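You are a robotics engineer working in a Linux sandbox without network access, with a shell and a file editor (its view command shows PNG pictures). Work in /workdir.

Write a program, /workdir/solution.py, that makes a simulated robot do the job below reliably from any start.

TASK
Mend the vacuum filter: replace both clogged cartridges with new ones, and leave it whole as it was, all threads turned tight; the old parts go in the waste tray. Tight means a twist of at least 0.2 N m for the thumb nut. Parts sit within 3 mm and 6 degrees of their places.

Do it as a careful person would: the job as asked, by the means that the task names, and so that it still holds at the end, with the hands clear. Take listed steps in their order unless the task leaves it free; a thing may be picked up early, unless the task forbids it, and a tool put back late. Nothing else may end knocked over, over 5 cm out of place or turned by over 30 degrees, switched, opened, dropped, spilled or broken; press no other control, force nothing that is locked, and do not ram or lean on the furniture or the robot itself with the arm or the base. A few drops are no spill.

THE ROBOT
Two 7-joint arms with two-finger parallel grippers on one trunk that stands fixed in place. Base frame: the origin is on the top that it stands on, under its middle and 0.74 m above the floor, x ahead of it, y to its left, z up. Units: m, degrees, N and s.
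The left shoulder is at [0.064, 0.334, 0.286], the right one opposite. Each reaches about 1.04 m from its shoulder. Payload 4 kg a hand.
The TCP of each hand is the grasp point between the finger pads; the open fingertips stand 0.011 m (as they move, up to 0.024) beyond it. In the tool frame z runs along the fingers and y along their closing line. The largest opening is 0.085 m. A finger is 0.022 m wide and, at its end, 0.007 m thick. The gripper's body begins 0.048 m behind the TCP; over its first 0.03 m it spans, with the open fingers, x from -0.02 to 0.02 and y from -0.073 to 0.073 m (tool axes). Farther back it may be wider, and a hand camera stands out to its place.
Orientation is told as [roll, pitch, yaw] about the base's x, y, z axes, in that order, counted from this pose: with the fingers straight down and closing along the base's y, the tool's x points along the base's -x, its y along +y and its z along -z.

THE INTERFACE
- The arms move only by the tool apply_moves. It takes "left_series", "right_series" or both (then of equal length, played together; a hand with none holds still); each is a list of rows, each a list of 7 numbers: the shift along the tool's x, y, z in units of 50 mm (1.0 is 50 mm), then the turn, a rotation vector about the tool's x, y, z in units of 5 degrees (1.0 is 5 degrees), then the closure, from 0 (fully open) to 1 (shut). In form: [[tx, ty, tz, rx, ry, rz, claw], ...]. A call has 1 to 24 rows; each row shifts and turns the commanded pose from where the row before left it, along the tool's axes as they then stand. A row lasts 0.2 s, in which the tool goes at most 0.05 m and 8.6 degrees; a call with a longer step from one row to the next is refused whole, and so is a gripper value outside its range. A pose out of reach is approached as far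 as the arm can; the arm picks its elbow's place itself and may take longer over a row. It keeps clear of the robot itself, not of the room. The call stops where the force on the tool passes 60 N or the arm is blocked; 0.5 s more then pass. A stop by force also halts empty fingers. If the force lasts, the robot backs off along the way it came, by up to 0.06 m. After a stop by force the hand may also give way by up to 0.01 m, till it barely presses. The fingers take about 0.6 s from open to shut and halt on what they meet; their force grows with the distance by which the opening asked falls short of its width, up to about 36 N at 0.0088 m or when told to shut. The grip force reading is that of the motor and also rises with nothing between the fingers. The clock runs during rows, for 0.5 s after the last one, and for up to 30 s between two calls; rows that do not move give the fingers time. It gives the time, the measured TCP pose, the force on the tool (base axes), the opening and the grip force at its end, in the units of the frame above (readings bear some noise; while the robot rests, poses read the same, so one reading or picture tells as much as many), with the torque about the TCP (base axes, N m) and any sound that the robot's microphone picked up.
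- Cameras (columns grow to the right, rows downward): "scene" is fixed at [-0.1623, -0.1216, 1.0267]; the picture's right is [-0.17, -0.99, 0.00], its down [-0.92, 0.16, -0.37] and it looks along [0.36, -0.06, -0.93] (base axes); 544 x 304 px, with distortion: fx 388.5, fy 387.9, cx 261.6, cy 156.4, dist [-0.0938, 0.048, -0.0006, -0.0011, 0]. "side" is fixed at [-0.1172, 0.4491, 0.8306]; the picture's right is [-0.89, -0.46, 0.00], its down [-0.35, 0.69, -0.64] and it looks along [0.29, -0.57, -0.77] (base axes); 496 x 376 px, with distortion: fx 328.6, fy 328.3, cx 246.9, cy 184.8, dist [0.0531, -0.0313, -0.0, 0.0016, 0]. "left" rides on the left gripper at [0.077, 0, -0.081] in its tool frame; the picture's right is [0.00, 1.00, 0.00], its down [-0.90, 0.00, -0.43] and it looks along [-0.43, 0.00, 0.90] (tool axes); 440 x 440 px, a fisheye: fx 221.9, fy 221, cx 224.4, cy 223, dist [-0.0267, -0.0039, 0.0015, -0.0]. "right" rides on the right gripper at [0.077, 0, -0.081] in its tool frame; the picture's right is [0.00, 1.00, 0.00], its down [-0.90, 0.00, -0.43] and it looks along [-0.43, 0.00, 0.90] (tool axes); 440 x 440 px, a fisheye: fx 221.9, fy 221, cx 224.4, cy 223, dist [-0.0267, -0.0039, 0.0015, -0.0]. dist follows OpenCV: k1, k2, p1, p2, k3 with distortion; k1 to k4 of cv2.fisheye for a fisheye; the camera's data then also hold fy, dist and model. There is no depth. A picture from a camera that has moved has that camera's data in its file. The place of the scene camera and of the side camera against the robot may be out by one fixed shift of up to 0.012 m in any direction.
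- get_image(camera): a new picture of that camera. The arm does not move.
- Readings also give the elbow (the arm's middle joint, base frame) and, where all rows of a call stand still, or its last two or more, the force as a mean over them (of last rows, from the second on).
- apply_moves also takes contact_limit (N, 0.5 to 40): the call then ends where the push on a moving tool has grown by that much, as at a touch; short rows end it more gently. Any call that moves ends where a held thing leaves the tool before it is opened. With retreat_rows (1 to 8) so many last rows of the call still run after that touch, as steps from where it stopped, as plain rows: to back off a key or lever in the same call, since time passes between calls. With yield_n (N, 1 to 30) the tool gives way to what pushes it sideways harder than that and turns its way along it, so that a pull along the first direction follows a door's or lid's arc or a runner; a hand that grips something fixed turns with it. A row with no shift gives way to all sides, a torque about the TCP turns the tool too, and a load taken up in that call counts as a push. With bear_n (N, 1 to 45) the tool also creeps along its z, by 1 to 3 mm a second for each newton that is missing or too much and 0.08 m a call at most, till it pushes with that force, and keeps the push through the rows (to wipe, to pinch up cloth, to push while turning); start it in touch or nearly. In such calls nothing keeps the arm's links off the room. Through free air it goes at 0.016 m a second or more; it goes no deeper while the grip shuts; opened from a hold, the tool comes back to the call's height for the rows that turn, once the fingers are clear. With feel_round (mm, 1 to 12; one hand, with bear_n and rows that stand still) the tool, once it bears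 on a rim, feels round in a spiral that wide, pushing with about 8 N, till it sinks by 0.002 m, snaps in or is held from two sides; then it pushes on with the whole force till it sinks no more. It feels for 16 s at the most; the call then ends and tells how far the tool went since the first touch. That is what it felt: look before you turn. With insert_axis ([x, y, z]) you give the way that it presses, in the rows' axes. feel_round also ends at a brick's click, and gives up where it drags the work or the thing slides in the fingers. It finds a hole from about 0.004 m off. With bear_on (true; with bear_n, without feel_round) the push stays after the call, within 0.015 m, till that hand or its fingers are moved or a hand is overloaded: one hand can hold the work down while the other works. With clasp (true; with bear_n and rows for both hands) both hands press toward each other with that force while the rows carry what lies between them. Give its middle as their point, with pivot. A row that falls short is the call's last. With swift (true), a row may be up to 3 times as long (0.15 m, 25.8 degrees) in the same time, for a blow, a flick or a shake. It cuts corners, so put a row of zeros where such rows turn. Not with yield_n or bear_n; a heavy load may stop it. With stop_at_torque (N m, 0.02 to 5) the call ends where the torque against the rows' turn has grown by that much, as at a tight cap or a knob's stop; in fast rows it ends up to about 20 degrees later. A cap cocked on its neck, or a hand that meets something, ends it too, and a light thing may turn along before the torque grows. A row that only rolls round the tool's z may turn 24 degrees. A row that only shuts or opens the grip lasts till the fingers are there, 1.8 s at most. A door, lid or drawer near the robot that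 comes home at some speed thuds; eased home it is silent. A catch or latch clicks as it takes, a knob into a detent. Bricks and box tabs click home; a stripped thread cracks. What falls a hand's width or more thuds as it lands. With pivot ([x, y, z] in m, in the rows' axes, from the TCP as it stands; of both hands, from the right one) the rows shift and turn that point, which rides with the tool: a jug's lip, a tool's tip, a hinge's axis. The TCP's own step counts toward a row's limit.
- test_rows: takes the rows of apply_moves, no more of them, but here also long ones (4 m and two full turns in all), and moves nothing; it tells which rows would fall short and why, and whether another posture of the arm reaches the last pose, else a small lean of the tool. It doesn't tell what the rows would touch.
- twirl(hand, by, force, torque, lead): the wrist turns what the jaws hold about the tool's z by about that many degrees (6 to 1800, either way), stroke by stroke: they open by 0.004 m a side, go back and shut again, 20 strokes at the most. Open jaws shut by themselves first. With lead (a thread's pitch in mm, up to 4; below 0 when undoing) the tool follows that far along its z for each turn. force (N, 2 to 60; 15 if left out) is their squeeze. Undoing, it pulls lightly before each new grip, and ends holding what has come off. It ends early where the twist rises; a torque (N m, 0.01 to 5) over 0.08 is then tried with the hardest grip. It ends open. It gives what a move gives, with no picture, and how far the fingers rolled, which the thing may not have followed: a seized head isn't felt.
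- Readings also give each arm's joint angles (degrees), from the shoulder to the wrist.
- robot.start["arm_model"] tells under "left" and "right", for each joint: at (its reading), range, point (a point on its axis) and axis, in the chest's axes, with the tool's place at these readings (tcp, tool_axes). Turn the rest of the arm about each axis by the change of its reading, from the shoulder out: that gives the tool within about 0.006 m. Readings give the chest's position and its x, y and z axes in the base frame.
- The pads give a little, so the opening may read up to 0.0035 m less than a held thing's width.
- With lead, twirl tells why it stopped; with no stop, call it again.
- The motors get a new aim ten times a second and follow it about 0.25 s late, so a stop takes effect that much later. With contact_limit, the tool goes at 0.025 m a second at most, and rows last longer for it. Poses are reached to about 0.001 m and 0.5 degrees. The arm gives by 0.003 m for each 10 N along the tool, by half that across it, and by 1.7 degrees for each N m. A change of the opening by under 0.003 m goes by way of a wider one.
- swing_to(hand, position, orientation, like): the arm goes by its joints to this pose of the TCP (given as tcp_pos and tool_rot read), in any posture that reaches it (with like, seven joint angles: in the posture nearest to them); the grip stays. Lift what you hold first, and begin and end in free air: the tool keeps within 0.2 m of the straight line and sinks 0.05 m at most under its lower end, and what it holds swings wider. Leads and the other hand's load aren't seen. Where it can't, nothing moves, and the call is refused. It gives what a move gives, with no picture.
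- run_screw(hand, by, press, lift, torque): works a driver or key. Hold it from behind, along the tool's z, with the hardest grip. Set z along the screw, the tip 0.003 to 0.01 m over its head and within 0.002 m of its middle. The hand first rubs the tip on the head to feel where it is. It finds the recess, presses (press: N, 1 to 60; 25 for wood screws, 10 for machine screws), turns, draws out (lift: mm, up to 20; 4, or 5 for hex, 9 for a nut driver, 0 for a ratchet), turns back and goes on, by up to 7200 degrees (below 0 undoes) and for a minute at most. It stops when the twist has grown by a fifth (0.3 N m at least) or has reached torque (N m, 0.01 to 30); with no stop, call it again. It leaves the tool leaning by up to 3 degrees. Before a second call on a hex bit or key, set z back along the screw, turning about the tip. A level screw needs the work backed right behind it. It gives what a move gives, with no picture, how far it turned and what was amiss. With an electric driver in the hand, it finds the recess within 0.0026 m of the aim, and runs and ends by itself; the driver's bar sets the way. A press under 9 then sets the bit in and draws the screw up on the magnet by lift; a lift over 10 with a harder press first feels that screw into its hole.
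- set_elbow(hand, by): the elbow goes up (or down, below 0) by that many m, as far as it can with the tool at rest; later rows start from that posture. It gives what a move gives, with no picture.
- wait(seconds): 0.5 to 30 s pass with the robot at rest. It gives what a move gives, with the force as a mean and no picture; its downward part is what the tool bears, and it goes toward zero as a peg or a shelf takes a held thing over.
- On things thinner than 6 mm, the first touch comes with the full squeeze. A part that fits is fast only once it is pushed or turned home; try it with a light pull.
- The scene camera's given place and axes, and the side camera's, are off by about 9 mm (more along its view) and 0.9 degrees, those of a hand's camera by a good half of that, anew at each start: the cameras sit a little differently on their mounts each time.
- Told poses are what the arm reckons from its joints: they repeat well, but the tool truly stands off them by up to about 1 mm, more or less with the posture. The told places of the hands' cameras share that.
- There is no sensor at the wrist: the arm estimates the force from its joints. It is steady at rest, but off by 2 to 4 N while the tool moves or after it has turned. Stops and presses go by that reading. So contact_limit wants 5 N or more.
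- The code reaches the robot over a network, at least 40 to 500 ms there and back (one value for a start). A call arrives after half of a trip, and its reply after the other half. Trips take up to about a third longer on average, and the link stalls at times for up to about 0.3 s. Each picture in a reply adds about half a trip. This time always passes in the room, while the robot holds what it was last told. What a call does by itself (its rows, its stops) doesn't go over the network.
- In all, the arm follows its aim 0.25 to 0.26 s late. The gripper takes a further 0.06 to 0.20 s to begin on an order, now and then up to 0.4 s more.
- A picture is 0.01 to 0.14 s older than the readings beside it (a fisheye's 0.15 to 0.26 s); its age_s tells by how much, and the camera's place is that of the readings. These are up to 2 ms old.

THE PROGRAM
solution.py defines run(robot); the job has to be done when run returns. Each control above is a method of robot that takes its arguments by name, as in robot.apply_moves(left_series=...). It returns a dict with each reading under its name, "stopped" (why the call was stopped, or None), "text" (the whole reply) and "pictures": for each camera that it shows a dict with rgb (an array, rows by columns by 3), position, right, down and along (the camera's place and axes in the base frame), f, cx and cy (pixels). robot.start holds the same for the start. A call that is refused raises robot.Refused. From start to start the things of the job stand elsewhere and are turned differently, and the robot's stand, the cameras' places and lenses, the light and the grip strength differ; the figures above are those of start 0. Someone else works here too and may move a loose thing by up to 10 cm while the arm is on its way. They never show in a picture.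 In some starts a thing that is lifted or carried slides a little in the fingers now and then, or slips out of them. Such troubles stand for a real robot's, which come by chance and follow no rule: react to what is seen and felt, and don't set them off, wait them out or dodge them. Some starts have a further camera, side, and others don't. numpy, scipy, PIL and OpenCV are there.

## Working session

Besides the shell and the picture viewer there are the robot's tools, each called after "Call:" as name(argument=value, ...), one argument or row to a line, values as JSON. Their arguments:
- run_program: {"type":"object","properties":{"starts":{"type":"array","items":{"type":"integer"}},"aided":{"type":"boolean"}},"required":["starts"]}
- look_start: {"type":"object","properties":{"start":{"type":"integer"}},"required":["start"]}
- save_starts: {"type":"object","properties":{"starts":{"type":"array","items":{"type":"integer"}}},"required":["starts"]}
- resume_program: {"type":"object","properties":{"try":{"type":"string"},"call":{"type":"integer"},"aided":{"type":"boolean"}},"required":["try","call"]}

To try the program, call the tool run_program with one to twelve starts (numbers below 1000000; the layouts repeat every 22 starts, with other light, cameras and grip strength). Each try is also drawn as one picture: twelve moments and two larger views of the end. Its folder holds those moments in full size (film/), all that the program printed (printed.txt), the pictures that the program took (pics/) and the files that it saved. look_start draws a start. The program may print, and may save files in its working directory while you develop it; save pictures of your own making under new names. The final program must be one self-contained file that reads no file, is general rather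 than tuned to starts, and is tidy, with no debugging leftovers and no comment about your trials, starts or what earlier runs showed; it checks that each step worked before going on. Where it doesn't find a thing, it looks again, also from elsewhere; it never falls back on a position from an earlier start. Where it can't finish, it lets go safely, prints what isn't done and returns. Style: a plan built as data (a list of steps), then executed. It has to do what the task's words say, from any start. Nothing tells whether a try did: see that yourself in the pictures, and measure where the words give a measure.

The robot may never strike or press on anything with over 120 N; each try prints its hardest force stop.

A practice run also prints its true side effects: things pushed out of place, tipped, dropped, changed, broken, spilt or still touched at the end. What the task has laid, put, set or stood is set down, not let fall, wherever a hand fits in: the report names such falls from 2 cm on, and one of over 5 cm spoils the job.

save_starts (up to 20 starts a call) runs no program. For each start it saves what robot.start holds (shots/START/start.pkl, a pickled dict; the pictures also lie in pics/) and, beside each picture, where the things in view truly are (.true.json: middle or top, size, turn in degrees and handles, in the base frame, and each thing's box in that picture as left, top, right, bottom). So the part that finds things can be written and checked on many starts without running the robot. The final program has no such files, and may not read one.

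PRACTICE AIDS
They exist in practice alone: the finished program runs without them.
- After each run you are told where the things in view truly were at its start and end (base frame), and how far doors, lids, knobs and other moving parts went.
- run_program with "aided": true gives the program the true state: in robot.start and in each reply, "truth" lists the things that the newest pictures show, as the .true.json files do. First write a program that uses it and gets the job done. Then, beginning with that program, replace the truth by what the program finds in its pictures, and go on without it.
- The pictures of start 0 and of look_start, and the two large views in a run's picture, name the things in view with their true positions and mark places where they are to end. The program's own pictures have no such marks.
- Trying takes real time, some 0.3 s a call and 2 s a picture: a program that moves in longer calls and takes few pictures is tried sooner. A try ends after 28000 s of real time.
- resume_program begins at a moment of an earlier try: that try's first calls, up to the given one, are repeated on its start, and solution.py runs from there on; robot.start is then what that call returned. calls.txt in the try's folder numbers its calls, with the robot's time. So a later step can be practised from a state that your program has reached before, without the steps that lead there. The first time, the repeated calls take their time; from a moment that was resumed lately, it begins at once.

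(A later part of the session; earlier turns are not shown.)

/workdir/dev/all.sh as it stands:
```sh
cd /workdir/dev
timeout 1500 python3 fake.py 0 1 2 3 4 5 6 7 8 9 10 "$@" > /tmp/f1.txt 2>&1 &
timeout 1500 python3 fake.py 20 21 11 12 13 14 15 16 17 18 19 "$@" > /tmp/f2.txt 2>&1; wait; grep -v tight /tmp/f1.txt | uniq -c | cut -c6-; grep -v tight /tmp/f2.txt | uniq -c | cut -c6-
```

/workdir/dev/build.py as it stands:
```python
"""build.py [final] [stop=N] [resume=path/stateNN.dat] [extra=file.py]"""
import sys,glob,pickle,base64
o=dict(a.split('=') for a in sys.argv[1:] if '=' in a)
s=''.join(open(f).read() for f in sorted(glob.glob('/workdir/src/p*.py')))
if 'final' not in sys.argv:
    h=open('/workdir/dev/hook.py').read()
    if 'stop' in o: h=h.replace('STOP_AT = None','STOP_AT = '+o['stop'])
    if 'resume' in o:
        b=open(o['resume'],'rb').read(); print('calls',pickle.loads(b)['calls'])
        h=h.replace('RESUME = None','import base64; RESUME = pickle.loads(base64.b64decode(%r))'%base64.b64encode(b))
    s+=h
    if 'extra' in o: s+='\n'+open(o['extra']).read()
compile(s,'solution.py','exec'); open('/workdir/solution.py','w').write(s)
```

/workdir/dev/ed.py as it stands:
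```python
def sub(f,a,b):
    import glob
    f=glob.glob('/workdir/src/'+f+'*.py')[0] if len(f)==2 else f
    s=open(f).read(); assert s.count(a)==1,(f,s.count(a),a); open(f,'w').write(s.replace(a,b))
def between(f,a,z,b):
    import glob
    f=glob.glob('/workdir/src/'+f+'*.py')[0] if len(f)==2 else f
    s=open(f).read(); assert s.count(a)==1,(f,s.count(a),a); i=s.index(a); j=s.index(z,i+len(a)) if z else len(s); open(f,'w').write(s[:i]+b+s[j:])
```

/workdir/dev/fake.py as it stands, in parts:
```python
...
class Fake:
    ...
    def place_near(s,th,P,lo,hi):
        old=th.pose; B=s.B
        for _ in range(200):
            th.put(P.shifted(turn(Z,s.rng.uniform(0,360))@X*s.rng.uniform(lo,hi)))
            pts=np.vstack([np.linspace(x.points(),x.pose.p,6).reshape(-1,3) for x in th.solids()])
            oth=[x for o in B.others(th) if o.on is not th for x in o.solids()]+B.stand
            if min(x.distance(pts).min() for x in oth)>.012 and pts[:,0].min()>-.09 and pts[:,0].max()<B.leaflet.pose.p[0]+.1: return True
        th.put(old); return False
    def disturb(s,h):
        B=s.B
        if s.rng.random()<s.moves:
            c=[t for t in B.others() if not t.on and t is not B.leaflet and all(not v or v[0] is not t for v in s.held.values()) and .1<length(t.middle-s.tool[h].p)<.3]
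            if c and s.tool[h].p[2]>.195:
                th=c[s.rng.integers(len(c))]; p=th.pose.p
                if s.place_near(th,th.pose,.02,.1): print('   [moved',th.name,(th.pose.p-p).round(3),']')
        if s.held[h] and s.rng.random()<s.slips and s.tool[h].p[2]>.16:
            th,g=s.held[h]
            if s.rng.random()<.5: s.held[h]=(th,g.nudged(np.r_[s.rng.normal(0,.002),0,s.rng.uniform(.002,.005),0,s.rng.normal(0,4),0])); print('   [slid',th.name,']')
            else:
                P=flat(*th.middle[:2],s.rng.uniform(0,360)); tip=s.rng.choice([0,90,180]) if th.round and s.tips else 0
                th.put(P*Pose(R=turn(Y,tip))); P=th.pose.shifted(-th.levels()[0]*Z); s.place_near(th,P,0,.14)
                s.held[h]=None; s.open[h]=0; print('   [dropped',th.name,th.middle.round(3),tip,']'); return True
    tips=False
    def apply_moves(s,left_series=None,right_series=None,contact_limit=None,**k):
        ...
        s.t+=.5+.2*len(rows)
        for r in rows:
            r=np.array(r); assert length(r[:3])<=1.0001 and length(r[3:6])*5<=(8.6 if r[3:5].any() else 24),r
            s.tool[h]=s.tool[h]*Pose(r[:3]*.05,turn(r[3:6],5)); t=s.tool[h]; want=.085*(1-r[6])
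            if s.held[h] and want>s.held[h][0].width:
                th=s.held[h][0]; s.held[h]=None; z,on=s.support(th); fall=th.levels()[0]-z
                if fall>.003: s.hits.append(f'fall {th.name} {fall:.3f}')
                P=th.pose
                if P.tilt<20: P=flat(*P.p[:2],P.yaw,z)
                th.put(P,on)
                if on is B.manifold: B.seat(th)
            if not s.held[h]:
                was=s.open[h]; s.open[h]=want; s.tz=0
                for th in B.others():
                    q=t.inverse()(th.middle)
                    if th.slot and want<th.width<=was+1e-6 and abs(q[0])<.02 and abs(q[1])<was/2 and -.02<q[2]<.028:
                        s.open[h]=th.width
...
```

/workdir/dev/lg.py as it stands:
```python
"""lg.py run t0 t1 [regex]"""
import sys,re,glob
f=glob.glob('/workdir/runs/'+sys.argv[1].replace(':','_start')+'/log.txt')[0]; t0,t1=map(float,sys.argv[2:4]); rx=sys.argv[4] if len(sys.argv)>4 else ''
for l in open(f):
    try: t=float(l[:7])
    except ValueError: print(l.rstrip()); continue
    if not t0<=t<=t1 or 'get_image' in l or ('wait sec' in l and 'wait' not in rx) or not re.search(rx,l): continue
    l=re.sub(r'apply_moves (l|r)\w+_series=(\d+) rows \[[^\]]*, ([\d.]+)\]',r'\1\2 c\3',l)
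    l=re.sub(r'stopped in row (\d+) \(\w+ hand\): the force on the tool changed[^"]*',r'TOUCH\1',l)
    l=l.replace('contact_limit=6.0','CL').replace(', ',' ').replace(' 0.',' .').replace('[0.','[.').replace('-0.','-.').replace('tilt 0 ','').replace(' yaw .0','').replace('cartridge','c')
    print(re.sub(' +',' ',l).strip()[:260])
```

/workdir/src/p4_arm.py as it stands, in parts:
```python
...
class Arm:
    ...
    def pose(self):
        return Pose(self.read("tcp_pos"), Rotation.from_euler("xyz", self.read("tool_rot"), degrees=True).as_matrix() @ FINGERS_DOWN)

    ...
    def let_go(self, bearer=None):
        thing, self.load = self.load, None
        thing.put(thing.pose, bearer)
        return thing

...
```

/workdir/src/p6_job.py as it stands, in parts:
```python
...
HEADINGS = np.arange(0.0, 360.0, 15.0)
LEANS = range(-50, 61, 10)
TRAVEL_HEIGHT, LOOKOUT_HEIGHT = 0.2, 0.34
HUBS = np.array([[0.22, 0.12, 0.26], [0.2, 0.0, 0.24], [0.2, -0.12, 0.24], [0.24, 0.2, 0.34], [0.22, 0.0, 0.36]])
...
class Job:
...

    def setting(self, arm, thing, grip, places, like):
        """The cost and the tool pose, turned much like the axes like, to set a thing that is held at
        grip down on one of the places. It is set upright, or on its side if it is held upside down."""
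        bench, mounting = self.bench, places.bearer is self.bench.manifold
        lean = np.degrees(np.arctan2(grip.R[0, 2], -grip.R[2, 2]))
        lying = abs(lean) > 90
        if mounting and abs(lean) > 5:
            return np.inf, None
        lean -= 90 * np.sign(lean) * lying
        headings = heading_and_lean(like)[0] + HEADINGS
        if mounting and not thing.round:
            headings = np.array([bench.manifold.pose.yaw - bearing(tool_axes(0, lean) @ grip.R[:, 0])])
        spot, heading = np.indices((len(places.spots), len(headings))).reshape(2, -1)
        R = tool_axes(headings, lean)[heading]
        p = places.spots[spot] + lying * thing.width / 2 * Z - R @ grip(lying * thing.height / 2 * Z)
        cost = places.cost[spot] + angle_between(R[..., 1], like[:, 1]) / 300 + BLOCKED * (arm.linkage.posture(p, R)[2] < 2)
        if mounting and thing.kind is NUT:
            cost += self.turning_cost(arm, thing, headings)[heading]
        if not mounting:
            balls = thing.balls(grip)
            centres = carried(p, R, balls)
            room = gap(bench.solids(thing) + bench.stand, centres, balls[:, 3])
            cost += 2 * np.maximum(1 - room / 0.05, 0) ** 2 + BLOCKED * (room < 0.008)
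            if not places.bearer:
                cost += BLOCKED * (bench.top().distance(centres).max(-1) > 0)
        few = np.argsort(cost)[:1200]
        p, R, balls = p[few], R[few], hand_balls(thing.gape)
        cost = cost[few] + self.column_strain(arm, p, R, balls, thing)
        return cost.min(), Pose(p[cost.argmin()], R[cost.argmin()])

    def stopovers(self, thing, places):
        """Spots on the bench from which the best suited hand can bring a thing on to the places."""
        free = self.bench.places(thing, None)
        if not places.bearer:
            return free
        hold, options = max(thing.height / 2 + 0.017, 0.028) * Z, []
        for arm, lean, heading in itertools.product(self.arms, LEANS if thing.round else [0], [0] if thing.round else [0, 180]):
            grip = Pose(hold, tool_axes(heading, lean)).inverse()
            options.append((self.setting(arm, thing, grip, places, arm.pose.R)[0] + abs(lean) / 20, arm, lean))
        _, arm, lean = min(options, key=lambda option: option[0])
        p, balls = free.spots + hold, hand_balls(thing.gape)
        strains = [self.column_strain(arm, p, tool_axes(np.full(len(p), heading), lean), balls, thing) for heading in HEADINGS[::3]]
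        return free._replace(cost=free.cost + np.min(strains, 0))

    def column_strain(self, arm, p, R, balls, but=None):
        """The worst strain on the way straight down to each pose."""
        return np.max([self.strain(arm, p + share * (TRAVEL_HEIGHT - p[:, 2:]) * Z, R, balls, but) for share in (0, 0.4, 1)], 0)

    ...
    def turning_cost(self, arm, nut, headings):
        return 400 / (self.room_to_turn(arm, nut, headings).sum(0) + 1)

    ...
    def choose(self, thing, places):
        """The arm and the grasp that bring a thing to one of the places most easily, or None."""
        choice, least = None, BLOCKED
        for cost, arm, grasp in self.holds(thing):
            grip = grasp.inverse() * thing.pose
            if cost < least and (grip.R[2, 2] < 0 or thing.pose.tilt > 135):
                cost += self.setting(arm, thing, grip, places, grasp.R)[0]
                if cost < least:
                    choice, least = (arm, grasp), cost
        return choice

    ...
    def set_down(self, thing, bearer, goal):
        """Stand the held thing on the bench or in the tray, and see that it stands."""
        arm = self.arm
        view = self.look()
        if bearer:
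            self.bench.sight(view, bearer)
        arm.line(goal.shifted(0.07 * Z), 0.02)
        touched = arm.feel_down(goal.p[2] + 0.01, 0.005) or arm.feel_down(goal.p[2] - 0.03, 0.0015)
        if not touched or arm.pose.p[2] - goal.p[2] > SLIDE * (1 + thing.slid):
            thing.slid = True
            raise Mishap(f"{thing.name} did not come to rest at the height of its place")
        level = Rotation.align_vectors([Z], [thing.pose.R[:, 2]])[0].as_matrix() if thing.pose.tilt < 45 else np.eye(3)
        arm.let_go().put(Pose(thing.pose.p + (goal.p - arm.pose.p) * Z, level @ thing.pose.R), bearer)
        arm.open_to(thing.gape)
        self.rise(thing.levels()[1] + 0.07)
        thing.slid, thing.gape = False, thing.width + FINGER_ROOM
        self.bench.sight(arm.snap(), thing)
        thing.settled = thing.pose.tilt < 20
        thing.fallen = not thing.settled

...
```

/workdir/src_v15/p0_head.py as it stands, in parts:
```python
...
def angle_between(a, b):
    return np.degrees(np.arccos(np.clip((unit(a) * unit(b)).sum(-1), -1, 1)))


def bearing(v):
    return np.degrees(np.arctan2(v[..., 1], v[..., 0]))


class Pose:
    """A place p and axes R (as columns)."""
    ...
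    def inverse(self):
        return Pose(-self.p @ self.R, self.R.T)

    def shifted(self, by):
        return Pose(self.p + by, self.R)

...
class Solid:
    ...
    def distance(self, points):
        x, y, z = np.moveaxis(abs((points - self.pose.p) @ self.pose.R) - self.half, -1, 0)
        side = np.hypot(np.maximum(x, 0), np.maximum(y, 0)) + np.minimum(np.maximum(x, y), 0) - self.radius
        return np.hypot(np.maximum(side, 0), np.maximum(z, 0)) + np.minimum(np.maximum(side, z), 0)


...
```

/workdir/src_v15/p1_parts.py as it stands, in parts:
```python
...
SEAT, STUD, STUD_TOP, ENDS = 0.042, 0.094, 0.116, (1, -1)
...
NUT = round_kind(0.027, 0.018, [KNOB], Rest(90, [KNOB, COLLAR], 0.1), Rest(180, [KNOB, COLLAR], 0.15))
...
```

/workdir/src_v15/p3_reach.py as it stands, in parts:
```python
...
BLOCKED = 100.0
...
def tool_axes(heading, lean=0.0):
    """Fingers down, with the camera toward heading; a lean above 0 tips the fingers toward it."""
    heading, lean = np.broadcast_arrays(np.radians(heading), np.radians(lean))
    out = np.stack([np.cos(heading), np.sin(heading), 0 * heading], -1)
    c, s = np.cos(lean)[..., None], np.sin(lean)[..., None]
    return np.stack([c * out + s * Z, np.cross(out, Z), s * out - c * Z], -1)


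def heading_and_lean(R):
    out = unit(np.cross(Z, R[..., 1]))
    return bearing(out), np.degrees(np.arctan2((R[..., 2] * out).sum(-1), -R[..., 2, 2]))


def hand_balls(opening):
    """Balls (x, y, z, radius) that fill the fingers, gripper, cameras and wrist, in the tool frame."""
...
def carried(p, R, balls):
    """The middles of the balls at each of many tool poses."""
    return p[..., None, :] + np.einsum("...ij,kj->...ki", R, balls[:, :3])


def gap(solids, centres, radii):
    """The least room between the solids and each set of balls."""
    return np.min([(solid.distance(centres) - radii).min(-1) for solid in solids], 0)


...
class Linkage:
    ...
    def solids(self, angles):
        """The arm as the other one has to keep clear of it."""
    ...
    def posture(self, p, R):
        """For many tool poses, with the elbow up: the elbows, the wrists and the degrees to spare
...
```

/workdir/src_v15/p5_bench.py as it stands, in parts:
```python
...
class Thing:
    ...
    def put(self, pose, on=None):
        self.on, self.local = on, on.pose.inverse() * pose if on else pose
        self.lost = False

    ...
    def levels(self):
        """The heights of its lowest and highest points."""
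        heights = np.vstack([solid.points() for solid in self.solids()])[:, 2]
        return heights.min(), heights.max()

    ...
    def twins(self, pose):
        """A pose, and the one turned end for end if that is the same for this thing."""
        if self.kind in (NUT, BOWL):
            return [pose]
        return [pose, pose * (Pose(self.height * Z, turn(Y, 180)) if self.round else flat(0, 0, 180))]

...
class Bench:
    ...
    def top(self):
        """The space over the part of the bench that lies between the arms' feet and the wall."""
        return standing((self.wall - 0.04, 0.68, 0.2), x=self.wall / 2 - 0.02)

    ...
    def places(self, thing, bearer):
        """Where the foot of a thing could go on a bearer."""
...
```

```bash
cd /workdir/dev && python3 - <<'E'
from ed import *
between('p6','    def setting(self','    def stopovers','''    def setting(self, arm, thing, grip, places, like):
        """The cost and the tool pose, turned much like the axes like, to set a thing that is held at grip
        down on one of the places. If the hand can't lean far enough to set it upright, it is left tipped
        by a quarter turn or two, so that it can be taken up aslant from there."""
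        bench, mounting = self.bench, places.bearer is self.bench.manifold
        lean = min((np.degrees(np.arctan2(twin.R[0, 2], -twin.R[2, 2])) for twin in thing.twins(grip)), key=abs)
        if mounting and abs(lean) > 5:
            return np.inf, None
        quarters, side = np.ceil((abs(lean) - MOST_LEAN) / 90), np.sign(lean)
        headings = heading_and_lean(like)[0] + HEADINGS
        if mounting and not thing.round:
            headings = np.array([bench.manifold.pose.yaw - bearing(tool_axes(0, lean) @ grip.R[:, 0])])
        spot, heading = np.indices((len(places.spots), len(headings))).reshape(2, -1)
        R = tool_axes(headings, lean - 90 * quarters * side)[heading]
        p = places.spots[spot] + (thing.width if quarters == 1 else thing.height) / 2 * Z - R @ grip(thing.height / 2 * Z)
        cost = places.cost[spot] + angle_between(R[..., 1], like[:, 1]) / 300 + BLOCKED * (arm.linkage.posture(p, R)[2] < 2)
        if mounting and thing.kind is NUT:
            cost += self.turning_cost(arm, thing, headings)[heading]
        if not mounting:
            balls = thing.balls(grip)
            centres = carried(p, R, balls)
            room = gap(bench.solids(thing) + bench.stand, centres, balls[:, 3])
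            cost += 2 * np.maximum(1 - room / 0.05, 0) ** 2 + BLOCKED * (room < 0.008)
            if not places.bearer:
                cost += BLOCKED * (bench.top().distance(centres).max(-1) > 0)
        few = np.argsort(cost)[:1200]
        p, R, balls = p[few], R[few], hand_balls(thing.gape)
        cost = cost[few] + self.column_strain(arm, p, R, balls, thing)
        if quarters:
            aslant = [tool_axes(headings[heading[few]] + 90 * (1 + end), 45 * side * end) for end in ENDS]
            cost += 15 * quarters + np.min([self.column_strain(arm, p, axes, balls, thing) for axes in aslant], 0)
        return cost.min(), Pose(p[cost.argmin()], R[cost.argmin()])

''')
sub('p6','''            grip = grasp.inverse() * thing.pose
            if cost < least and (grip.R[2, 2] < 0 or thing.pose.tilt > 135):
                cost += self.setting(arm, thing, grip, places, grasp.R)[0]
''','''            if cost < least:
                cost += self.setting(arm, thing, grasp.inverse() * thing.pose, places, grasp.R)[0]
''')
sub('p6','LEANS = range(-50, 61, 10)\n','LEANS, MOST_LEAN = range(-50, 61, 10), 65\n')
sub('p6','''        level = Rotation.align_vectors([Z], [thing.pose.R[:, 2]])[0].as_matrix() if thing.pose.tilt < 45 else np.eye(3)
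        arm.let_go().put(Pose(thing.pose.p + (goal.p - arm.pose.p) * Z, level @ thing.pose.R), bearer)
''','''        pose = min(thing.twins(thing.pose), key=lambda twin: twin.tilt)
        level = Rotation.align_vectors([Z], [pose.R[:, 2]])[0].as_matrix() if pose.tilt < 45 else np.eye(3)
        arm.let_go().put(Pose(pose.p + (goal.p - arm.pose.p) * Z, level @ pose.R), bearer)
''')
sub('fake.py',"                if P.tilt<20: P=","                P=min(th.twins(P),key=lambda x:x.tilt)\n                if P.tilt<20: P=")
E
(timeout 570 python3 fake.py 5 0 2 4 6 8 slips=0.008 tips=1 tries=8 > /tmp/a.txt 2>&1 &  timeout 570 python3 fake.py 7 18 1 9 10 11 slips=0.008 tips=1 tries=8 > /tmp/b.txt 2>&1; wait); cat /tmp/a.txt /tmp/b.txt | grep -v 'tight\|slipped out' | uniq -c | cut -c6-220
```

```text
 1    [slid yoke ]
 1    [slid new cartridge 2 ]
 1    [slid nut 1 ]
 1    [dropped nut 2 [0.048 0.127 0.009] 180 ]
 1 5 OK r0 r1 r0 r3 r0 r0 r0 l3 l4 r4 l4 l4 r4 r4 r4 l4 r8 l4 r4 l4 l5 r8 r2 r2 r1  sim 1546 cpu 56 []
 1    [dropped old cartridge 2 [0.143 0.039 0.028] 0 ]
 1    [dropped bowl 1 [ 0.24  -0.048 -0.034] 180 ]
 2 put the first bowl back: bowl 1 is not where it was
 1 put the first bowl back: bowl 1 is nowhere to be seen
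 2 put the first bowl back: bowl 1 is not where it was
 1 put the first bowl back: bowl 1 is nowhere to be seen
 1 put the first bowl back: bowl 1 is not where it was
 1 0 FAIL r0 r1 r0 r3 r0 r1 r0 l3 l4 r4 r4 r4 r4 r4 r7 l8 l8 l35  sim 1394 cpu 167 []
 1    [dropped nut 1 [ 0.167 -0.09   0.009] 180 ]
 1 unscrew the first thumb nut: the fingers did not find nut 1
 1 2 OK r0 r1 r0 r3 r0 r0 r0 l3 l9 r4 l4 r4 r4 r4 r4 l4 r8 r4 r4 l4 l5 r5 r2 r2 r1  sim 1635 cpu 64 ['twirl air']
 1    [slid old cartridge 2 ]
 1    [dropped new cartridge 2 [ 0.037 -0.173  0.019] 90 ]
 1 fit the first new cartridge: the fingers did not find new cartridge 1
 1    [dropped new cartridge 2 [ 0.061 -0.07   0.028] 0 ]
 1 fit the first new cartridge: the fingers did not find new cartridge 1
 1 4 OK r0 r1 r0 r3 r0 r0 r0 l3 l4 r4 r4 r4 r4 r4 r4 l28 l8 r4 r4 r4 l5 r5 r2 r2 r1  sim 1560 cpu 74 []
 1 6 OK r0 r1 r0 r3 r0 r2 r0 l3 l4 r4 r4 r4 r4 r4 r4 l8 r8 r4 r4 r4 l5 r5 r2 r2 r1  sim 1421 cpu 55 []
 1    [slid nut 1 ]
 1 8 OK r0 r1 r0 r3 r0 r0 r0 l3 l4 r4 l4 l4 l4 r4 r4 l4 l8 l4 l4 l4 l5 r5 r2 r2 r1  sim 1310 cpu 49 []
 1    [dropped new cartridge 1 [0.318 0.238 0.028] 0 ]
 1 7 OK r0 r1 r0 r3 r0 r1 r0 l3 l4 r4 r4 r4 r4 r4 r4 l8 r11 r4 r4 r4 l5 r5 r2 r2 r1  sim 1392 cpu 55 []
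 1    [slid old cartridge 1 ]
 1 18 OK r0 r1 r0 r3 r0 r0 r0 l3 l4 r4 r4 r4 r4 r4 r4 l4 r8 r4 r4 r4 l5 r5 r2 r2 r1  sim 1340 cpu 57 []
 1 1 OK r0 r1 r0 r3 r0 r0 r0 l3 l4 r4 r4 r4 r4 r4 r4 l4 r8 r4 r4 r4 l5 r5 r2 r2 r1  sim 1326 cpu 54 []
 1 9 OK r0 r1 r0 r3 r0 r1 r0 l3 l4 r4 r4 r4 r4 r4 r4 l4 l8 r4 r4 r4 l5 r5 r2 r2 r1  sim 1331 cpu 48 []
 1 10 OK r0 r1 r0 r3 r0 r0 r0 l3 l4 r4 r4 r4 l4 r4 r4 l4 l4 r4 l4 r4 l5 r5 r2 r2 r1  sim 1444 cpu 50 []
 1    [dropped yoke [0.209 0.121 0.006] 0 ]
 7 lift off the yoke: no hand could get at yoke
 1 11 FAIL r0 r1 r0 r3 r0 r0 r0 l3 l4 r4 r3  sim 409 cpu 28 []
```

```bash
cd /workdir/dev && python3 - <<'E'
from ed import *
sub('fake.py',"P=th.pose.shifted(-th.levels()[0]*Z); s.place_near(th,P,0,.14)","P=th.pose.shifted(-th.levels()[0]*Z)\n                if not (s.place_near(th,P,0,.14) or s.place_near(th,P,0,.3)): return")
E
cd /workdir && python3 dev/build.py; sed -i 's/timeout 1500/timeout 3500/' dev/all.sh; (nohup bash dev/all.sh slips=0.015 moves=0.003 tips=1 tries=8 seed=1 > /tmp/all1.txt 2>&1 &)
```

```text
(no output)
```

Call:
run_program(
  starts=[22,23,24,26,27,30,31,42],
  aided=true,
)

```text
start 22: the program ran to its end; ended at 1915 s after 1059 calls; force stops 0; side effects: none; picture: runs/020_start22/film.png
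truly, at the start (base frame, m): filter manifold middle [0.163, -0.109, 0.058], turned -101.0 degrees; new cartridge middle [-0.025, -0.242, 0.028], turned -100.0 degrees; filter bowl middle [0.171, -0.068, 0.064], turned -101.0 degrees; new cartridge middle [0.023, -0.42, 0.028], turned -100.0 degrees; filter bowl middle [0.154, -0.15, 0.064], turned -101.0 degrees; filter yoke middle [0.163, -0.109, 0.104], turned -101.0 degrees; thumb nut middle [0.181, -0.017, 0.119], turned -101.0 degrees; thumb nut middle [0.144, -0.201, 0.119], turned -101.0 degrees; clogged cartridge middle [0.171, -0.068, 0.063], turned -101.0 degrees; clogged cartridge middle [0.154, -0.15, 0.063], turned -101.0 degrees; waste tray top [0.073, 0.167, 0.004], turned -62.0 degrees; leaflet middle [0.353, -0.171, 0.133], turned -92.0 degrees
truly, at the end (base frame, m): filter manifold middle [0.163, -0.108, 0.058], turned -100.0 degrees; new cartridge middle [0.156, -0.149, 0.063], turned -159.0 degrees; filter bowl middle [0.17, -0.066, 0.064], turned -55.0 degrees; new cartridge middle [0.171, -0.067, 0.063], turned 171.0 degrees; filter bowl middle [0.155, -0.149, 0.064], turned -86.0 degrees; filter yoke middle [0.162, -0.108, 0.104], turned -100.0 degrees; thumb nut middle [0.18, -0.016, 0.119], turned -33.0 degrees; thumb nut middle [0.146, -0.201, 0.119], turned -43.0 degrees; clogged cartridge middle [0.052, 0.204, 0.032], turned 93.0 degrees; clogged cartridge middle [0.089, 0.129, 0.032], turned -57.0 degrees; waste tray top [0.073, 0.167, 0.004], turned -62.0 degrees; waste tray middle [0.073, 0.167, 0.015], turned -62.0 degrees; leaflet middle [0.353, -0.171, 0.133], turned -92.0 degrees
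truly, parts that move: door lever turns from 0 (shut) to 40 (open) degrees: -0 at the start, -0 to -0 on the way, -0 at the end
1783 nut 2 is tight: 0.58 N m
1899 nut 1 is tight: 0.55 N m
1914 The filter is mended. [] 83 views

start 23: the program ran to its end; ended at 1562 s after 870 calls; force stops 0; side effects: none; picture: runs/020_start23/film.png
truly, at the start (base frame, m): filter manifold middle [0.194, 0.024, 0.058], turned -75.0 degrees; new cartridge middle [0.02, -0.117, 0.028], turned -103.0 degrees; filter bowl middle [0.183, 0.064, 0.064], turned -75.0 degrees; new cartridge middle [0.137, -0.267, 0.028], turned -70.0 degrees; filter bowl middle [0.205, -0.017, 0.064], turned -75.0 degrees; filter yoke middle [0.194, 0.024, 0.104], turned -75.0 degrees; thumb nut middle [0.169, 0.114, 0.119], turned -75.0 degrees; thumb nut middle [0.218, -0.067, 0.119], turned -75.0 degrees; clogged cartridge middle [0.183, 0.064, 0.063], turned -75.0 degrees; clogged cartridge middle [0.205, -0.017, 0.063], turned -75.0 degrees; waste tray top [0.189, 0.34, 0.004], turned -82.0 degrees; leaflet middle [0.41, 0.088, 0.133], turned -92.0 degrees; door lever middle [0.464, 0.762, 0.281], turned to -0.0 degrees (shut 0.0, open 40.0); waste tray middle [0.189, 0.34, 0.015], turned -82.0 degrees
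truly, at the end (base frame, m): filter manifold middle [0.196, 0.024, 0.058], turned -75.0 degrees; new cartridge middle [0.208, -0.017, 0.063], turned -104.0 degrees; filter bowl middle [0.185, 0.065, 0.064], turned -138.0 degrees; new cartridge middle [0.185, 0.064, 0.063], turned -13.0 degrees; filter bowl middle [0.207, -0.017, 0.064], turned -45.0 degrees; filter yoke middle [0.197, 0.023, 0.104], turned -75.0 degrees; thumb nut middle [0.171, 0.114, 0.119], turned 38.0 degrees; thumb nut middle [0.221, -0.067, 0.119], turned 53.0 degrees; clogged cartridge middle [0.184, 0.375, 0.032], turned -75.0 degrees; clogged cartridge middle [0.194, 0.299, 0.032], turned 150.0 degrees; waste tray top [0.189, 0.34, 0.004], turned -82.0 degrees; leaflet middle [0.41, 0.088, 0.133], turned -92.0 degrees
truly, parts that move: door lever turns from 0 (shut) to 40 (open) degrees: -0 at the start, -0 to -0 on the way, -0 at the end; brown mailer left inner wall turns from 90 (shut) to 0 (open) degrees: 0 at the start, 0 to 0 on the way, 0 at the end; brown mailer left wall top turns from 90 (shut) to 0 (open) degrees: -0 at the start, -0 to -0 on the way, -0 at the end
1466 nut 2 is tight: 0.45 N m
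1550 nut 1 is tight: 0.48 N m
1562 The filter is mended. [] 74 views

start 24: the program ran to its end; ended at 1915 s after 959 calls; force stops 0; side effects: none; picture: runs/020_start24/film.png
truly, at the start (base frame, m): filter manifold middle [0.149, 0.131, 0.058], turned -105.0 degrees; new cartridge middle [-0.002, -0.093, 0.028], turned -91.0 degrees; filter bowl middle [0.159, 0.172, 0.064], turned -105.0 degrees; new cartridge middle [0.156, -0.161, 0.028], turned -88.0 degrees; filter bowl middle [0.138, 0.091, 0.064], turned -105.0 degrees; filter yoke middle [0.149, 0.131, 0.104], turned -105.0 degrees; thumb nut middle [0.173, 0.222, 0.119], turned -105.0 degrees; thumb nut middle [0.125, 0.041, 0.119], turned -105.0 degrees; clogged cartridge middle [0.159, 0.172, 0.063], turned -105.0 degrees; clogged cartridge middle [0.138, 0.091, 0.063], turned -105.0 degrees; waste tray top [0.227, 0.43, 0.004], turned -107.0 degrees; leaflet middle [0.355, 0.076, 0.133], turned -94.0 degrees; door lever middle [0.464, 0.861, 0.281], turned to -0.0 degrees (shut 0.0, open 40.0); waste tray middle [0.227, 0.43, 0.015], turned -107.0 degrees
truly, at the end (base frame, m): filter manifold middle [0.152, 0.131, 0.058], turned -109.0 degrees; new cartridge middle [0.139, 0.092, 0.063], turned -95.0 degrees; filter bowl middle [0.166, 0.171, 0.064], turned -94.0 degrees; new cartridge middle [0.166, 0.171, 0.063], turned -92.0 degrees; filter bowl middle [0.139, 0.092, 0.064], turned -170.0 degrees; filter yoke middle [0.152, 0.131, 0.104], turned -109.0 degrees; thumb nut middle [0.183, 0.22, 0.119], turned -76.0 degrees; thumb nut middle [0.121, 0.042, 0.119], turned 110.0 degrees; clogged cartridge middle [0.239, 0.471, 0.032], turned -45.0 degrees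; clogged cartridge middle [0.213, 0.397, 0.032], turned 135.0 degrees; waste tray top [0.227, 0.431, 0.004], turned -107.0 degrees; leaflet middle [0.355, 0.076, 0.133], turned -94.0 degrees
truly, parts that move: door lever turns from 0 (shut) to 40 (open) degrees: -0 at the start, -0 to -0 on the way, -0 at the end; brown mailer left inner wall turns from 90 (shut) to 0 (open) degrees: 0 at the start, 0 to 0 on the way, 0 at the end; brown mailer left wall top turns from 90 (shut) to 0 (open) degrees: -0 at the start, -0 to -0 on the way, -0 at the end; brown mailer left outer wall turns from 90 (shut) to 0 (open) degrees: -0 at the start, -0 to -0 on the way, -0 at the end; brown mailer left back ear turns from 90 (shut) to 0 (open) degrees: 0 at the start, 0 to 0 on the way, 0 at the end; brown mailer left lid wing turns from 90 (shut) to 0 (open) degrees: 0 at the start, 0 to 0 on the way, 0 at the end
1806 nut 2 is tight: 0.53 N m
1904 nut 1 is tight: 0.50 N m
1914 The filter is mended. [] 74 views

start 26: the program ran to its end; ended at 1744 s after 874 calls; force stops 0; side effects: none; picture: runs/020_start26/film.png
truly, at the start (base frame, m): filter manifold middle [0.168, -0.056, 0.058], turned -84.0 degrees; new cartridge middle [0.025, -0.246, 0.028], turned -119.0 degrees; filter bowl middle [0.164, -0.015, 0.064], turned -84.0 degrees; new cartridge middle [0.136, -0.418, 0.028], turned -109.0 degrees; filter bowl middle [0.172, -0.098, 0.064], turned -84.0 degrees; filter yoke middle [0.168, -0.056, 0.104], turned -84.0 degrees; thumb nut middle [0.158, 0.037, 0.119], turned -84.0 degrees; thumb nut middle [0.178, -0.15, 0.119], turned -84.0 degrees; clogged cartridge middle [0.164, -0.015, 0.063], turned -84.0 degrees; clogged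 cartridge middle [0.172, -0.098, 0.063], turned -84.0 degrees; waste tray top [0.252, 0.198, 0.004], turned -97.0 degrees; leaflet middle [0.399, -0.154, 0.133], turned -90.0 degrees; waste tray middle [0.252, 0.198, 0.015], turned -97.0 degrees
truly, at the end (base frame, m): filter manifold middle [0.167, -0.057, 0.058], turned -82.0 degrees; new cartridge middle [0.162, -0.016, 0.063], turned -163.0 degrees; filter bowl middle [0.161, -0.015, 0.064], turned -52.0 degrees; new cartridge middle [0.173, -0.099, 0.063], turned 164.0 degrees; filter bowl middle [0.172, -0.099, 0.064], turned -61.0 degrees; filter yoke middle [0.167, -0.057, 0.104], turned -82.0 degrees; thumb nut middle [0.155, 0.036, 0.119], turned -16.0 degrees; thumb nut middle [0.179, -0.15, 0.119], turned -121.0 degrees; clogged cartridge middle [0.247, 0.16, 0.032], turned -111.0 degrees; clogged cartridge middle [0.258, 0.239, 0.032], turned -80.0 degrees; waste tray top [0.252, 0.198, 0.004], turned -97.0 degrees; leaflet middle [0.399, -0.154, 0.133], turned -90.0 degrees
truly, parts that move: door lever turns from 0 (shut) to 40 (open) degrees: -0 at the start, -0 to -0 on the way, -0 at the end
1648 nut 2 is tight: 0.60 N m
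1732 nut 1 is tight: 0.65 N m
1743 The filter is mended. [] 78 views

start 27: the program ran to its end; ended at 1872 s after 1009 calls; force stops 0; side effects: none; picture: runs/020_start27/film.png
truly, at the start (base frame, m): filter manifold middle [0.178, 0.102, 0.058], turned -81.0 degrees; new cartridge middle [0.158, -0.126, 0.028], turned -70.0 degrees; filter bowl middle [0.171, 0.144, 0.064], turned -81.0 degrees; new cartridge middle [0.199, -0.201, 0.028], turned -76.0 degrees; filter bowl middle [0.185, 0.061, 0.064], turned -81.0 degrees; filter yoke middle [0.178, 0.102, 0.104], turned -81.0 degrees; thumb nut middle [0.163, 0.195, 0.119], turned -81.0 degrees; thumb nut middle [0.193, 0.009, 0.119], turned -81.0 degrees; clogged cartridge middle [0.171, 0.144, 0.063], turned -81.0 degrees; clogged cartridge middle [0.185, 0.061, 0.063], turned -81.0 degrees; waste tray top [0.275, 0.353, 0.004], turned -112.0 degrees; leaflet middle [0.393, 0.017, 0.133], turned -88.0 degrees; waste tray middle [0.275, 0.353, 0.015], turned -112.0 degrees; door lever middle [0.464, 0.861, 0.281], turned to -0.0 degrees (shut 0.0, open 40.0)
truly, at the end (base frame, m): filter manifold middle [0.18, 0.101, 0.058], turned -81.0 degrees; new cartridge middle [0.185, 0.059, 0.063], turned -146.0 degrees; filter bowl middle [0.173, 0.143, 0.064], turned -157.0 degrees; new cartridge middle [0.173, 0.142, 0.063], turned -91.0 degrees; filter bowl middle [0.185, 0.059, 0.064], turned -81.0 degrees; filter yoke middle [0.179, 0.1, 0.104], turned -81.0 degrees; thumb nut middle [0.165, 0.194, 0.119], turned -122.0 degrees; thumb nut middle [0.194, 0.008, 0.119], turned 111.0 degrees; clogged cartridge middle [0.29, 0.389, 0.032], turned -141.0 degrees; clogged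 cartridge middle [0.259, 0.318, 0.032], turned -81.0 degrees; waste tray top [0.275, 0.353, 0.004], turned -112.0 degrees; leaflet middle [0.393, 0.017, 0.133], turned -88.0 degrees
truly, parts that move: door lever turns from 0 (shut) to 40 (open) degrees: -0 at the start, -0 to -0 on the way, -0 at the end; brown mailer left lid wing turns from 90 (shut) to 0 (open) degrees: 0 at the start, 0 to 0 on the way, 0 at the end; brown mailer left inner wall turns from 90 (shut) to 0 (open) degrees: 0 at the start, 0 to 0 on the way, 0 at the end; brown mailer left wall top turns from 90 (shut) to 0 (open) degrees: -0 at the start, -0 to -0 on the way, -0 at the end; brown mailer left outer wall turns from 90 (shut) to 0 (open) degrees: -0 at the start, -0 to -0 on the way, -0 at the end; brown mailer left back ear turns from 90 (shut) to 0 (open) degrees: 0 at the start, 0 to 0 on the way, 0 at the end; brown mailer left front ear turns from 90 (shut) to 0 (open) degrees: -0 at the start, -0 to -0 on the way, -0 at the end
897 fit the second new cartridge: new cartridge 2 slipped out of the fingers
898 fit the second new cartridge: the left arm was stopped: stopped (left hand): the held thing left the tool; the commanded pose is now the measured one
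1121 put the second bowl back: bowl 2 has been moved
1770 nut 2 is tight: 0.46 N m
1856 nut 1 is tight: 0.56 N m
1872 The filter is mended. [] 80 views

start 30: the program ran to its end; ended at 1670 s after 872 calls; force stops 0; side effects: none; picture: runs/020_start30/film.png
truly, at the start (base frame, m): filter manifold middle [0.16, 0.051, 0.058], turned -110.0 degrees; new cartridge middle [0.01, -0.117, 0.028], turned -118.0 degrees; filter bowl middle [0.174, 0.091, 0.064], turned -110.0 degrees; new cartridge middle [0.013, -0.23, 0.028], turned -105.0 degrees; filter bowl middle [0.145, 0.012, 0.064], turned -110.0 degrees; filter yoke middle [0.16, 0.051, 0.104], turned -110.0 degrees; thumb nut middle [0.192, 0.139, 0.119], turned -110.0 degrees; thumb nut middle [0.128, -0.037, 0.119], turned -110.0 degrees; clogged cartridge middle [0.174, 0.091, 0.063], turned -110.0 degrees; clogged cartridge middle [0.145, 0.012, 0.063], turned -110.0 degrees; waste tray top [0.225, 0.345, 0.004], turned -90.0 degrees; leaflet middle [0.413, 0.105, 0.133], turned -87.0 degrees; door lever middle [0.464, 0.811, 0.281], turned to -0.0 degrees (shut 0.0, open 40.0); waste tray middle [0.225, 0.345, 0.015], turned -90.0 degrees
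truly, at the end (base frame, m): filter manifold middle [0.158, 0.054, 0.058], turned -111.0 degrees; new cartridge middle [0.173, 0.092, 0.063], turned -119.0 degrees; filter bowl middle [0.173, 0.092, 0.064], turned -96.0 degrees; new cartridge middle [0.142, 0.014, 0.063], turned -16.0 degrees; filter bowl middle [0.142, 0.014, 0.064], turned -141.0 degrees; filter yoke middle [0.158, 0.054, 0.104], turned -111.0 degrees; thumb nut middle [0.192, 0.141, 0.119], turned -113.0 degrees; thumb nut middle [0.124, -0.034, 0.119], turned 7.0 degrees; clogged cartridge middle [0.225, 0.386, 0.032], turned -50.0 degrees; clogged cartridge middle [0.22, 0.309, 0.032], turned -66.0 degrees; waste tray top [0.225, 0.345, 0.004], turned -90.0 degrees; leaflet middle [0.413, 0.105, 0.133], turned -87.0 degrees
truly, parts that move: door lever turns from 0 (shut) to 40 (open) degrees: -0 at the start, -0 to -0 on the way, -0 at the end; brown mailer left inner wall turns from 90 (shut) to 0 (open) degrees: 0 at the start, 0 to 0 on the way, 0 at the end; brown mailer left outer wall turns from 90 (shut) to 0 (open) degrees: -0 at the start, -0 to -0 on the way, -0 at the end; brown mailer left back ear turns from 90 (shut) to 0 (open) degrees: 0 at the start, 0 to 0 on the way, 0 at the end; brown mailer left wall top turns from 90 (shut) to 0 (open) degrees: -0 at the start, -0 to -0 on the way, -0 at the end; brown mailer left front ear turns from 90 (shut) to 0 (open) degrees: -0 at the start, -0 to -0 on the way, -0 at the end
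1552 nut 2 is tight: 0.45 N m
1657 nut 1 is tight: 0.59 N m
1670 The filter is mended. [] 74 views

start 31: the program ran to its end; ended at 1649 s after 893 calls; force stops 0; side effects: none; picture: runs/020_start31/film.png
truly, at the start (base frame, m): filter manifold middle [0.163, 0.016, 0.058], turned -92.0 degrees; new cartridge middle [0.033, -0.148, 0.028], turned -77.0 degrees; filter bowl middle [0.164, 0.058, 0.064], turned -92.0 degrees; new cartridge middle [0.077, -0.236, 0.028], turned -123.0 degrees; filter bowl middle [0.162, -0.026, 0.064], turned -92.0 degrees; filter yoke middle [0.163, 0.016, 0.104], turned -92.0 degrees; thumb nut middle [0.166, 0.11, 0.119], turned -92.0 degrees; thumb nut middle [0.16, -0.078, 0.119], turned -92.0 degrees; clogged cartridge middle [0.164, 0.058, 0.063], turned -92.0 degrees; clogged cartridge middle [0.162, -0.026, 0.063], turned -92.0 degrees; waste tray top [0.217, 0.321, 0.004], turned -99.0 degrees; leaflet middle [0.417, 0.045, 0.133], turned -88.0 degrees; waste tray middle [0.217, 0.321, 0.015], turned -99.0 degrees
truly, at the end (base frame, m): filter manifold middle [0.162, 0.014, 0.058], turned -90.0 degrees; new cartridge middle [0.162, -0.028, 0.063], turned -164.0 degrees; filter bowl middle [0.162, 0.056, 0.064], turned 179.0 degrees; new cartridge middle [0.162, 0.056, 0.063], turned -91.0 degrees; filter bowl middle [0.162, -0.028, 0.064], turned -105.0 degrees; filter yoke middle [0.162, 0.014, 0.104], turned -90.0 degrees; thumb nut middle [0.162, 0.108, 0.119], turned 39.0 degrees; thumb nut middle [0.162, -0.08, 0.119], turned 52.0 degrees; clogged cartridge middle [0.223, 0.36, 0.032], turned -136.0 degrees; clogged cartridge middle [0.211, 0.283, 0.032], turned -77.0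 degrees; waste tray top [0.217, 0.321, 0.004], turned -99.0 degrees; leaflet middle [0.417, 0.045, 0.133], turned -88.0 degrees
truly, parts that move: door lever turns from 0 (shut) to 40 (open) degrees: -0 at the start, -0 to -0 on the way, -0 at the end; brown mailer left inner wall turns from 90 (shut) to 0 (open) degrees: 0 at the start, 0 to 0 on the way, 0 at the end; brown mailer left wall top turns from 90 (shut) to 0 (open) degrees: -0 at the start, -0 to -0 on the way, -0 at the end
1288 screw the second thumb nut on: nut 2 is not where it was
1547 nut 2 is tight: 0.48 N m
1636 nut 1 is tight: 0.49 N m
1649 The filter is mended. [] 78 views

start 42: the program ran to its end; ended at 2263 s after 1053 calls; force stops 0; side effects: none; picture: runs/020_start42/film.png
truly, at the start (base frame, m): filter manifold middle [0.146, -0.093, 0.058], turned -85.0 degrees; new cartridge middle [-0.056, -0.219, 0.028], turned -125.0 degrees; filter bowl middle [0.142, -0.051, 0.064], turned -85.0 degrees; new cartridge middle [-0.064, -0.303, 0.028], turned -103.0 degrees; filter bowl middle [0.15, -0.134, 0.064], turned -85.0 degrees; filter yoke middle [0.146, -0.093, 0.104], turned -85.0 degrees; thumb nut middle [0.137, 0.001, 0.119], turned -85.0 degrees; thumb nut middle [0.155, -0.186, 0.119], turned -85.0 degrees; clogged cartridge middle [0.142, -0.051, 0.063], turned -85.0 degrees; clogged cartridge middle [0.15, -0.134, 0.063], turned -85.0 degrees; waste tray top [0.126, 0.165, 0.004], turned -111.0 degrees; leaflet middle [0.324, -0.17, 0.133], turned -89.0 degrees; waste tray middle [0.126, 0.165, 0.015], turned -111.0 degrees
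truly, at the end (base frame, m): filter manifold middle [0.146, -0.092, 0.058], turned -85.0 degrees; new cartridge middle [0.142, -0.05, 0.063], turned -171.0 degrees; filter bowl middle [0.142, -0.05, 0.064], turned -85.0 degrees; new cartridge middle [0.15, -0.134, 0.063], turned -59.0 degrees; filter bowl middle [0.149, -0.134, 0.064], turned 50.0 degrees; filter yoke middle [0.146, -0.092, 0.104], turned -85.0 degrees; thumb nut middle [0.137, 0.002, 0.119], turned -26.0 degrees; thumb nut middle [0.154, -0.185, 0.119], turned -117.0 degrees; clogged cartridge middle [0.14, 0.203, 0.032], turned -145.0 degrees; clogged cartridge middle [0.112, 0.126, 0.032], turned -84.0 degrees; waste tray top [0.126, 0.165, 0.004], turned -111.0 degrees; waste tray middle [0.126, 0.165, 0.015], turned -111.0 degrees; leaflet middle [0.324, -0.17, 0.133], turned -89.0 degrees
1086 fit the second new cartridge: new cartridge 2 is not where it was
2067 nut 2 is tight: 0.59 N m
2250 nut 1 is tight: 0.56 N m
2262 The filter is mended. [] 81 views
```

```bash
cd /workdir/dev; python3 lg.py 020:27 880 960 | sed 's/position=.*->/->/' | cut -c1-220 | head -48
```

```text
880.3 #449 l1 c0.29 -> [.1986 -.2017 .1014] [-.1 -.3 -120.1] [.3 -.1 -2.7] [.16 .03 -.1] .0608
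881.4 VIEW 41 left
881.4 measure manifold match .97 seen .12 d 1.3 at [.1777 .0999 .058 ] ERR [-1.3 -2.1 -. ] yaw .4 ttilt 0
881.4 measure leaflet match .50 seen .18 d 1.4 at [.3984 .0139 .1325] ERR [ 5.4 -3.1 -.5] yaw .1 ttilt 0
881.4 measure yoke match .97 seen .79 d .9 at [ .2601 -.3054 .006 ] ERR [-.9 -1.4 -. ] yaw .7 ttilt 0
881.4 measure nut 1 match .99 seen 1.00 d .8 at [ .3869 -.2726 .009 ] ERR [-.1 .4 . ] ttilt 0
881.4 measure bowl 1 match .87 seen 1.00 d 2.3 at [ .0173 -.1297 .034 ] ERR [-2.7 -.7 -. ] ttilt 0
881.4 measure new c 2 match .84 seen 1.00 d .8 at [ .1983 -.2021 .028 ] ERR [-.7 -1.1 -. ] ttilt 0
881.4 measure new c 2 match .84 seen 1.00 d .8 at [ .1983 -.2021 .028 ] ERR [-.7 -1.1 -. ] ttilt 0
882.7 #452 l1 c0.29 -> [.1984 -.2019 .1014] [.2 .3 -120.1] [-.7 -3.6 -2.2] [.63 -.02 -.04] .0608
886.4 #453 l15 c0.29 CL -> [.1989 -.2009 .0438] [.1 .2 -120.0] [.2 -2.1 2.6] [.2 .01 -.15] .0608
887.2 #454 l1 c0.29 -> [.1983 -.2031 .0451] [.1 .1 -120.0] [-1.5 -.1 1.8] [.07 -.19 -.29] .0608
888.1 #455 l1 c0.29 -> [.1984 -.2029 .0448] [.1 .2 -120.0] [-.4 -1.6 1.7] [.27 -.08 -.26] .0608
889.1 #456 l1 c0.29 -> [.1986 -.2022 .0461] [-.1 -.2 -120.1] [-1.1 -.8 .3] [.18 -.26 -.35] .0608
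890.0 #457 l1 c0.29 -> [.1973 -.2017 .0443] [-.2 -.2 -120.1] [-.7 -.8 1.7] [.16 -.2 -.24] .0608
891.5 #458 l2 c1.0 -> [.1975 -.2018 .0443] [-.2 -.2 -120.1] [-1.6 -.6 1.5] [.12 -.27 -.22] .0368
894.4 #459 l11 c1.0 -> [.1987 -.2011 .2006] [-.2 -.2 -120.1] [-1.6 -2.0 1.2] [.25 -.31 -.23] .0368
897.0 #460 swing_to hand=left position=[.24401643116148608 -.08016653790261122 .2] orientation=[.0 -.20000121846596963 -120.1006981331185] like=[65.74212329302505 24.887472132719324 .0 95.25454290512242 -.188173355198739
897.0 PRINT fit the second new c: new c 2 slipped out of the fingers
898.1 #461 swing_to hand=left position=[.19474354239970643 -.06487137395257231 .2851089921927474] orientation=[-.03915277154369048 -.21400627160007044 172.71404267233453] like=[71.0465113356188 16.32004090505441 .0 91.24
898.1 PRINT fit the second new c: the left arm was stopped: stopped (left hand): the held thing left the tool; the commanded pose is now the measured one
902.4 #462 swing_to hand=left position=[.19518850047404335 -.06503792631899477 .2849929809828049] orientation=[-.07856372227228979 -.14274125560184459 172.65242497577364] like=[71.05657194229295 16.366757290756375 .0 91.
907.1 #463 swing_to hand=left position=[.17709853283973487 -.05970737494719079 .317272877165451] orientation=[-.03229519055528295 -.07170437656224544 93.82629130441082] like=[73.32922827081221 13.784285246254132 .0 88.62
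911.9 #464 swing_to hand=left -> [.1632 -.0563 .3398] [.2 -.2 15.2] [-3
913.5 #465 l2 c0.0 -> [.1634 -.0561 .34] [-.1 .0 15.2] [-4.8 -1.0 2.0] [.02 -.63 -.24] .0852
914.7 VIEW 42 left
914.7 measure manifold match .96 seen 1.00 d 2.6 at [.176 .0997 .058 ] ERR [-3. -2.3 -. ] yaw .7 ttilt 0
914.7 measure leaflet match 1.00 seen .37 d 9.3 at [.3906 .016 .1325] ERR [-2.4 -1. -.5] yaw .1 ttilt 0
914.7 measure nut 2 match 1.00 seen .75 d 2.7 at [.0337 .1446 .009 ] ERR [-2.3 -1.4 . ] ttilt 0
914.7 measure bowl 1 match .59 seen 1.00 d 1.2 at [ .0197 -.1299 .034 ] ERR [-.3 -.9 -. ] ttilt 0
914.7 measure bowl 2 match .66 seen .75 d 2.3 at [.0658 .0944 .034 ] ERR [-1.2 -1.6 . ] ttilt 0
914.7 DETECT new c 2 False
919.1 #468 swing_to hand=left -> [.3005 -.0858 .34] [.2 .0 30.0] [
920.3 VIEW 43 left
920.3 measure manifold match .95 seen 1.00 d 2.6 at [.1765 .0992 .058 ] ERR [-2.5 -2.8 -. ] yaw .7 ttilt 0
920.3 measure leaflet match .91 seen .74 d 8.9 at [.391 .016 .1325] ERR [-2. -1. -.5] yaw .1 ttilt 0
920.3 measure yoke match 1.00 seen 1.00 d 1.9 at [ .2602 -.3064 .006 ] ERR [-.8 -2.4 -. ] yaw .5 ttilt 0
920.3 measure nut 1 match 1.00 seen 1.00 d .3 at [ .3864 -.2734 .009 ] ERR [-.6 -.4 . ] ttilt 0
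920.3 measure bowl 1 match .64 seen 1.00 d 1.4 at [ .0197 -.1301 .034 ] ERR [-.3 -1.1 -. ] ttilt 0
920.3 measure bowl 2 match .38 seen .47 d .9 at [.0667 .0958 .034 ] ERR [-.3 -.2 . ] ttilt 0
920.3 DETECT new c 2 True at [ .2186 -.0389 .028 ] ERR [-1.4 -.9 . ] ttilt 0
925.0 #471 swing_to hand=left position=[.24839278585988211 .09016801919895998 .34612922863679363] orientation=[.08009939070936062 -.09823215879243696 39.66211974326211] like=[51.97336187083101 -.6599980632595731 .0 99.95
927.2 #472 swing_to hand=left position=[.256938550383535 .25909274593680887 .35209247643696023] orientation=[.06006350378908947 -.08996452076932138 79.10583315447364] like=[19.953743140260453 -14.188493639404298 .0 110.0
930.2 #473 swing_to hand=left position=[.2408113335839359 .43579277670442307 .35805793759851345] orientation=[.04002223431369794 -.07222531661068435 145.28183089188246] like=[-30.25040449644999 -14.259290457374274 .0 108
933.3 #474 swing_to hand=left position=[.09454320808177995 .5350541309492343 .36402780490006426] orientation=[.019889868798388152 -.04287391428809738 -138.0514217128588] like=[-80.4438371105168 -14.555346813753456 .0 108
936.0 #475 swing_to hand=left -> [-.0029 .6843 .36
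937.1 #476 r2 c0.29 -> [-.0027 -.6845 .3694] [-.3 -.1 79.9] [1.8 -.2 .8] [-.14 .34 .1] .0604
938.9 #477 swing_to hand=right position=[.10478164462386645 -.5779042204280038 .33540114698579476] orientation=[-.2397961099861371 -.09809161802265368 97.55860059195959] like=[-80.08609579610659 -7.735359593539207 .0 108
```

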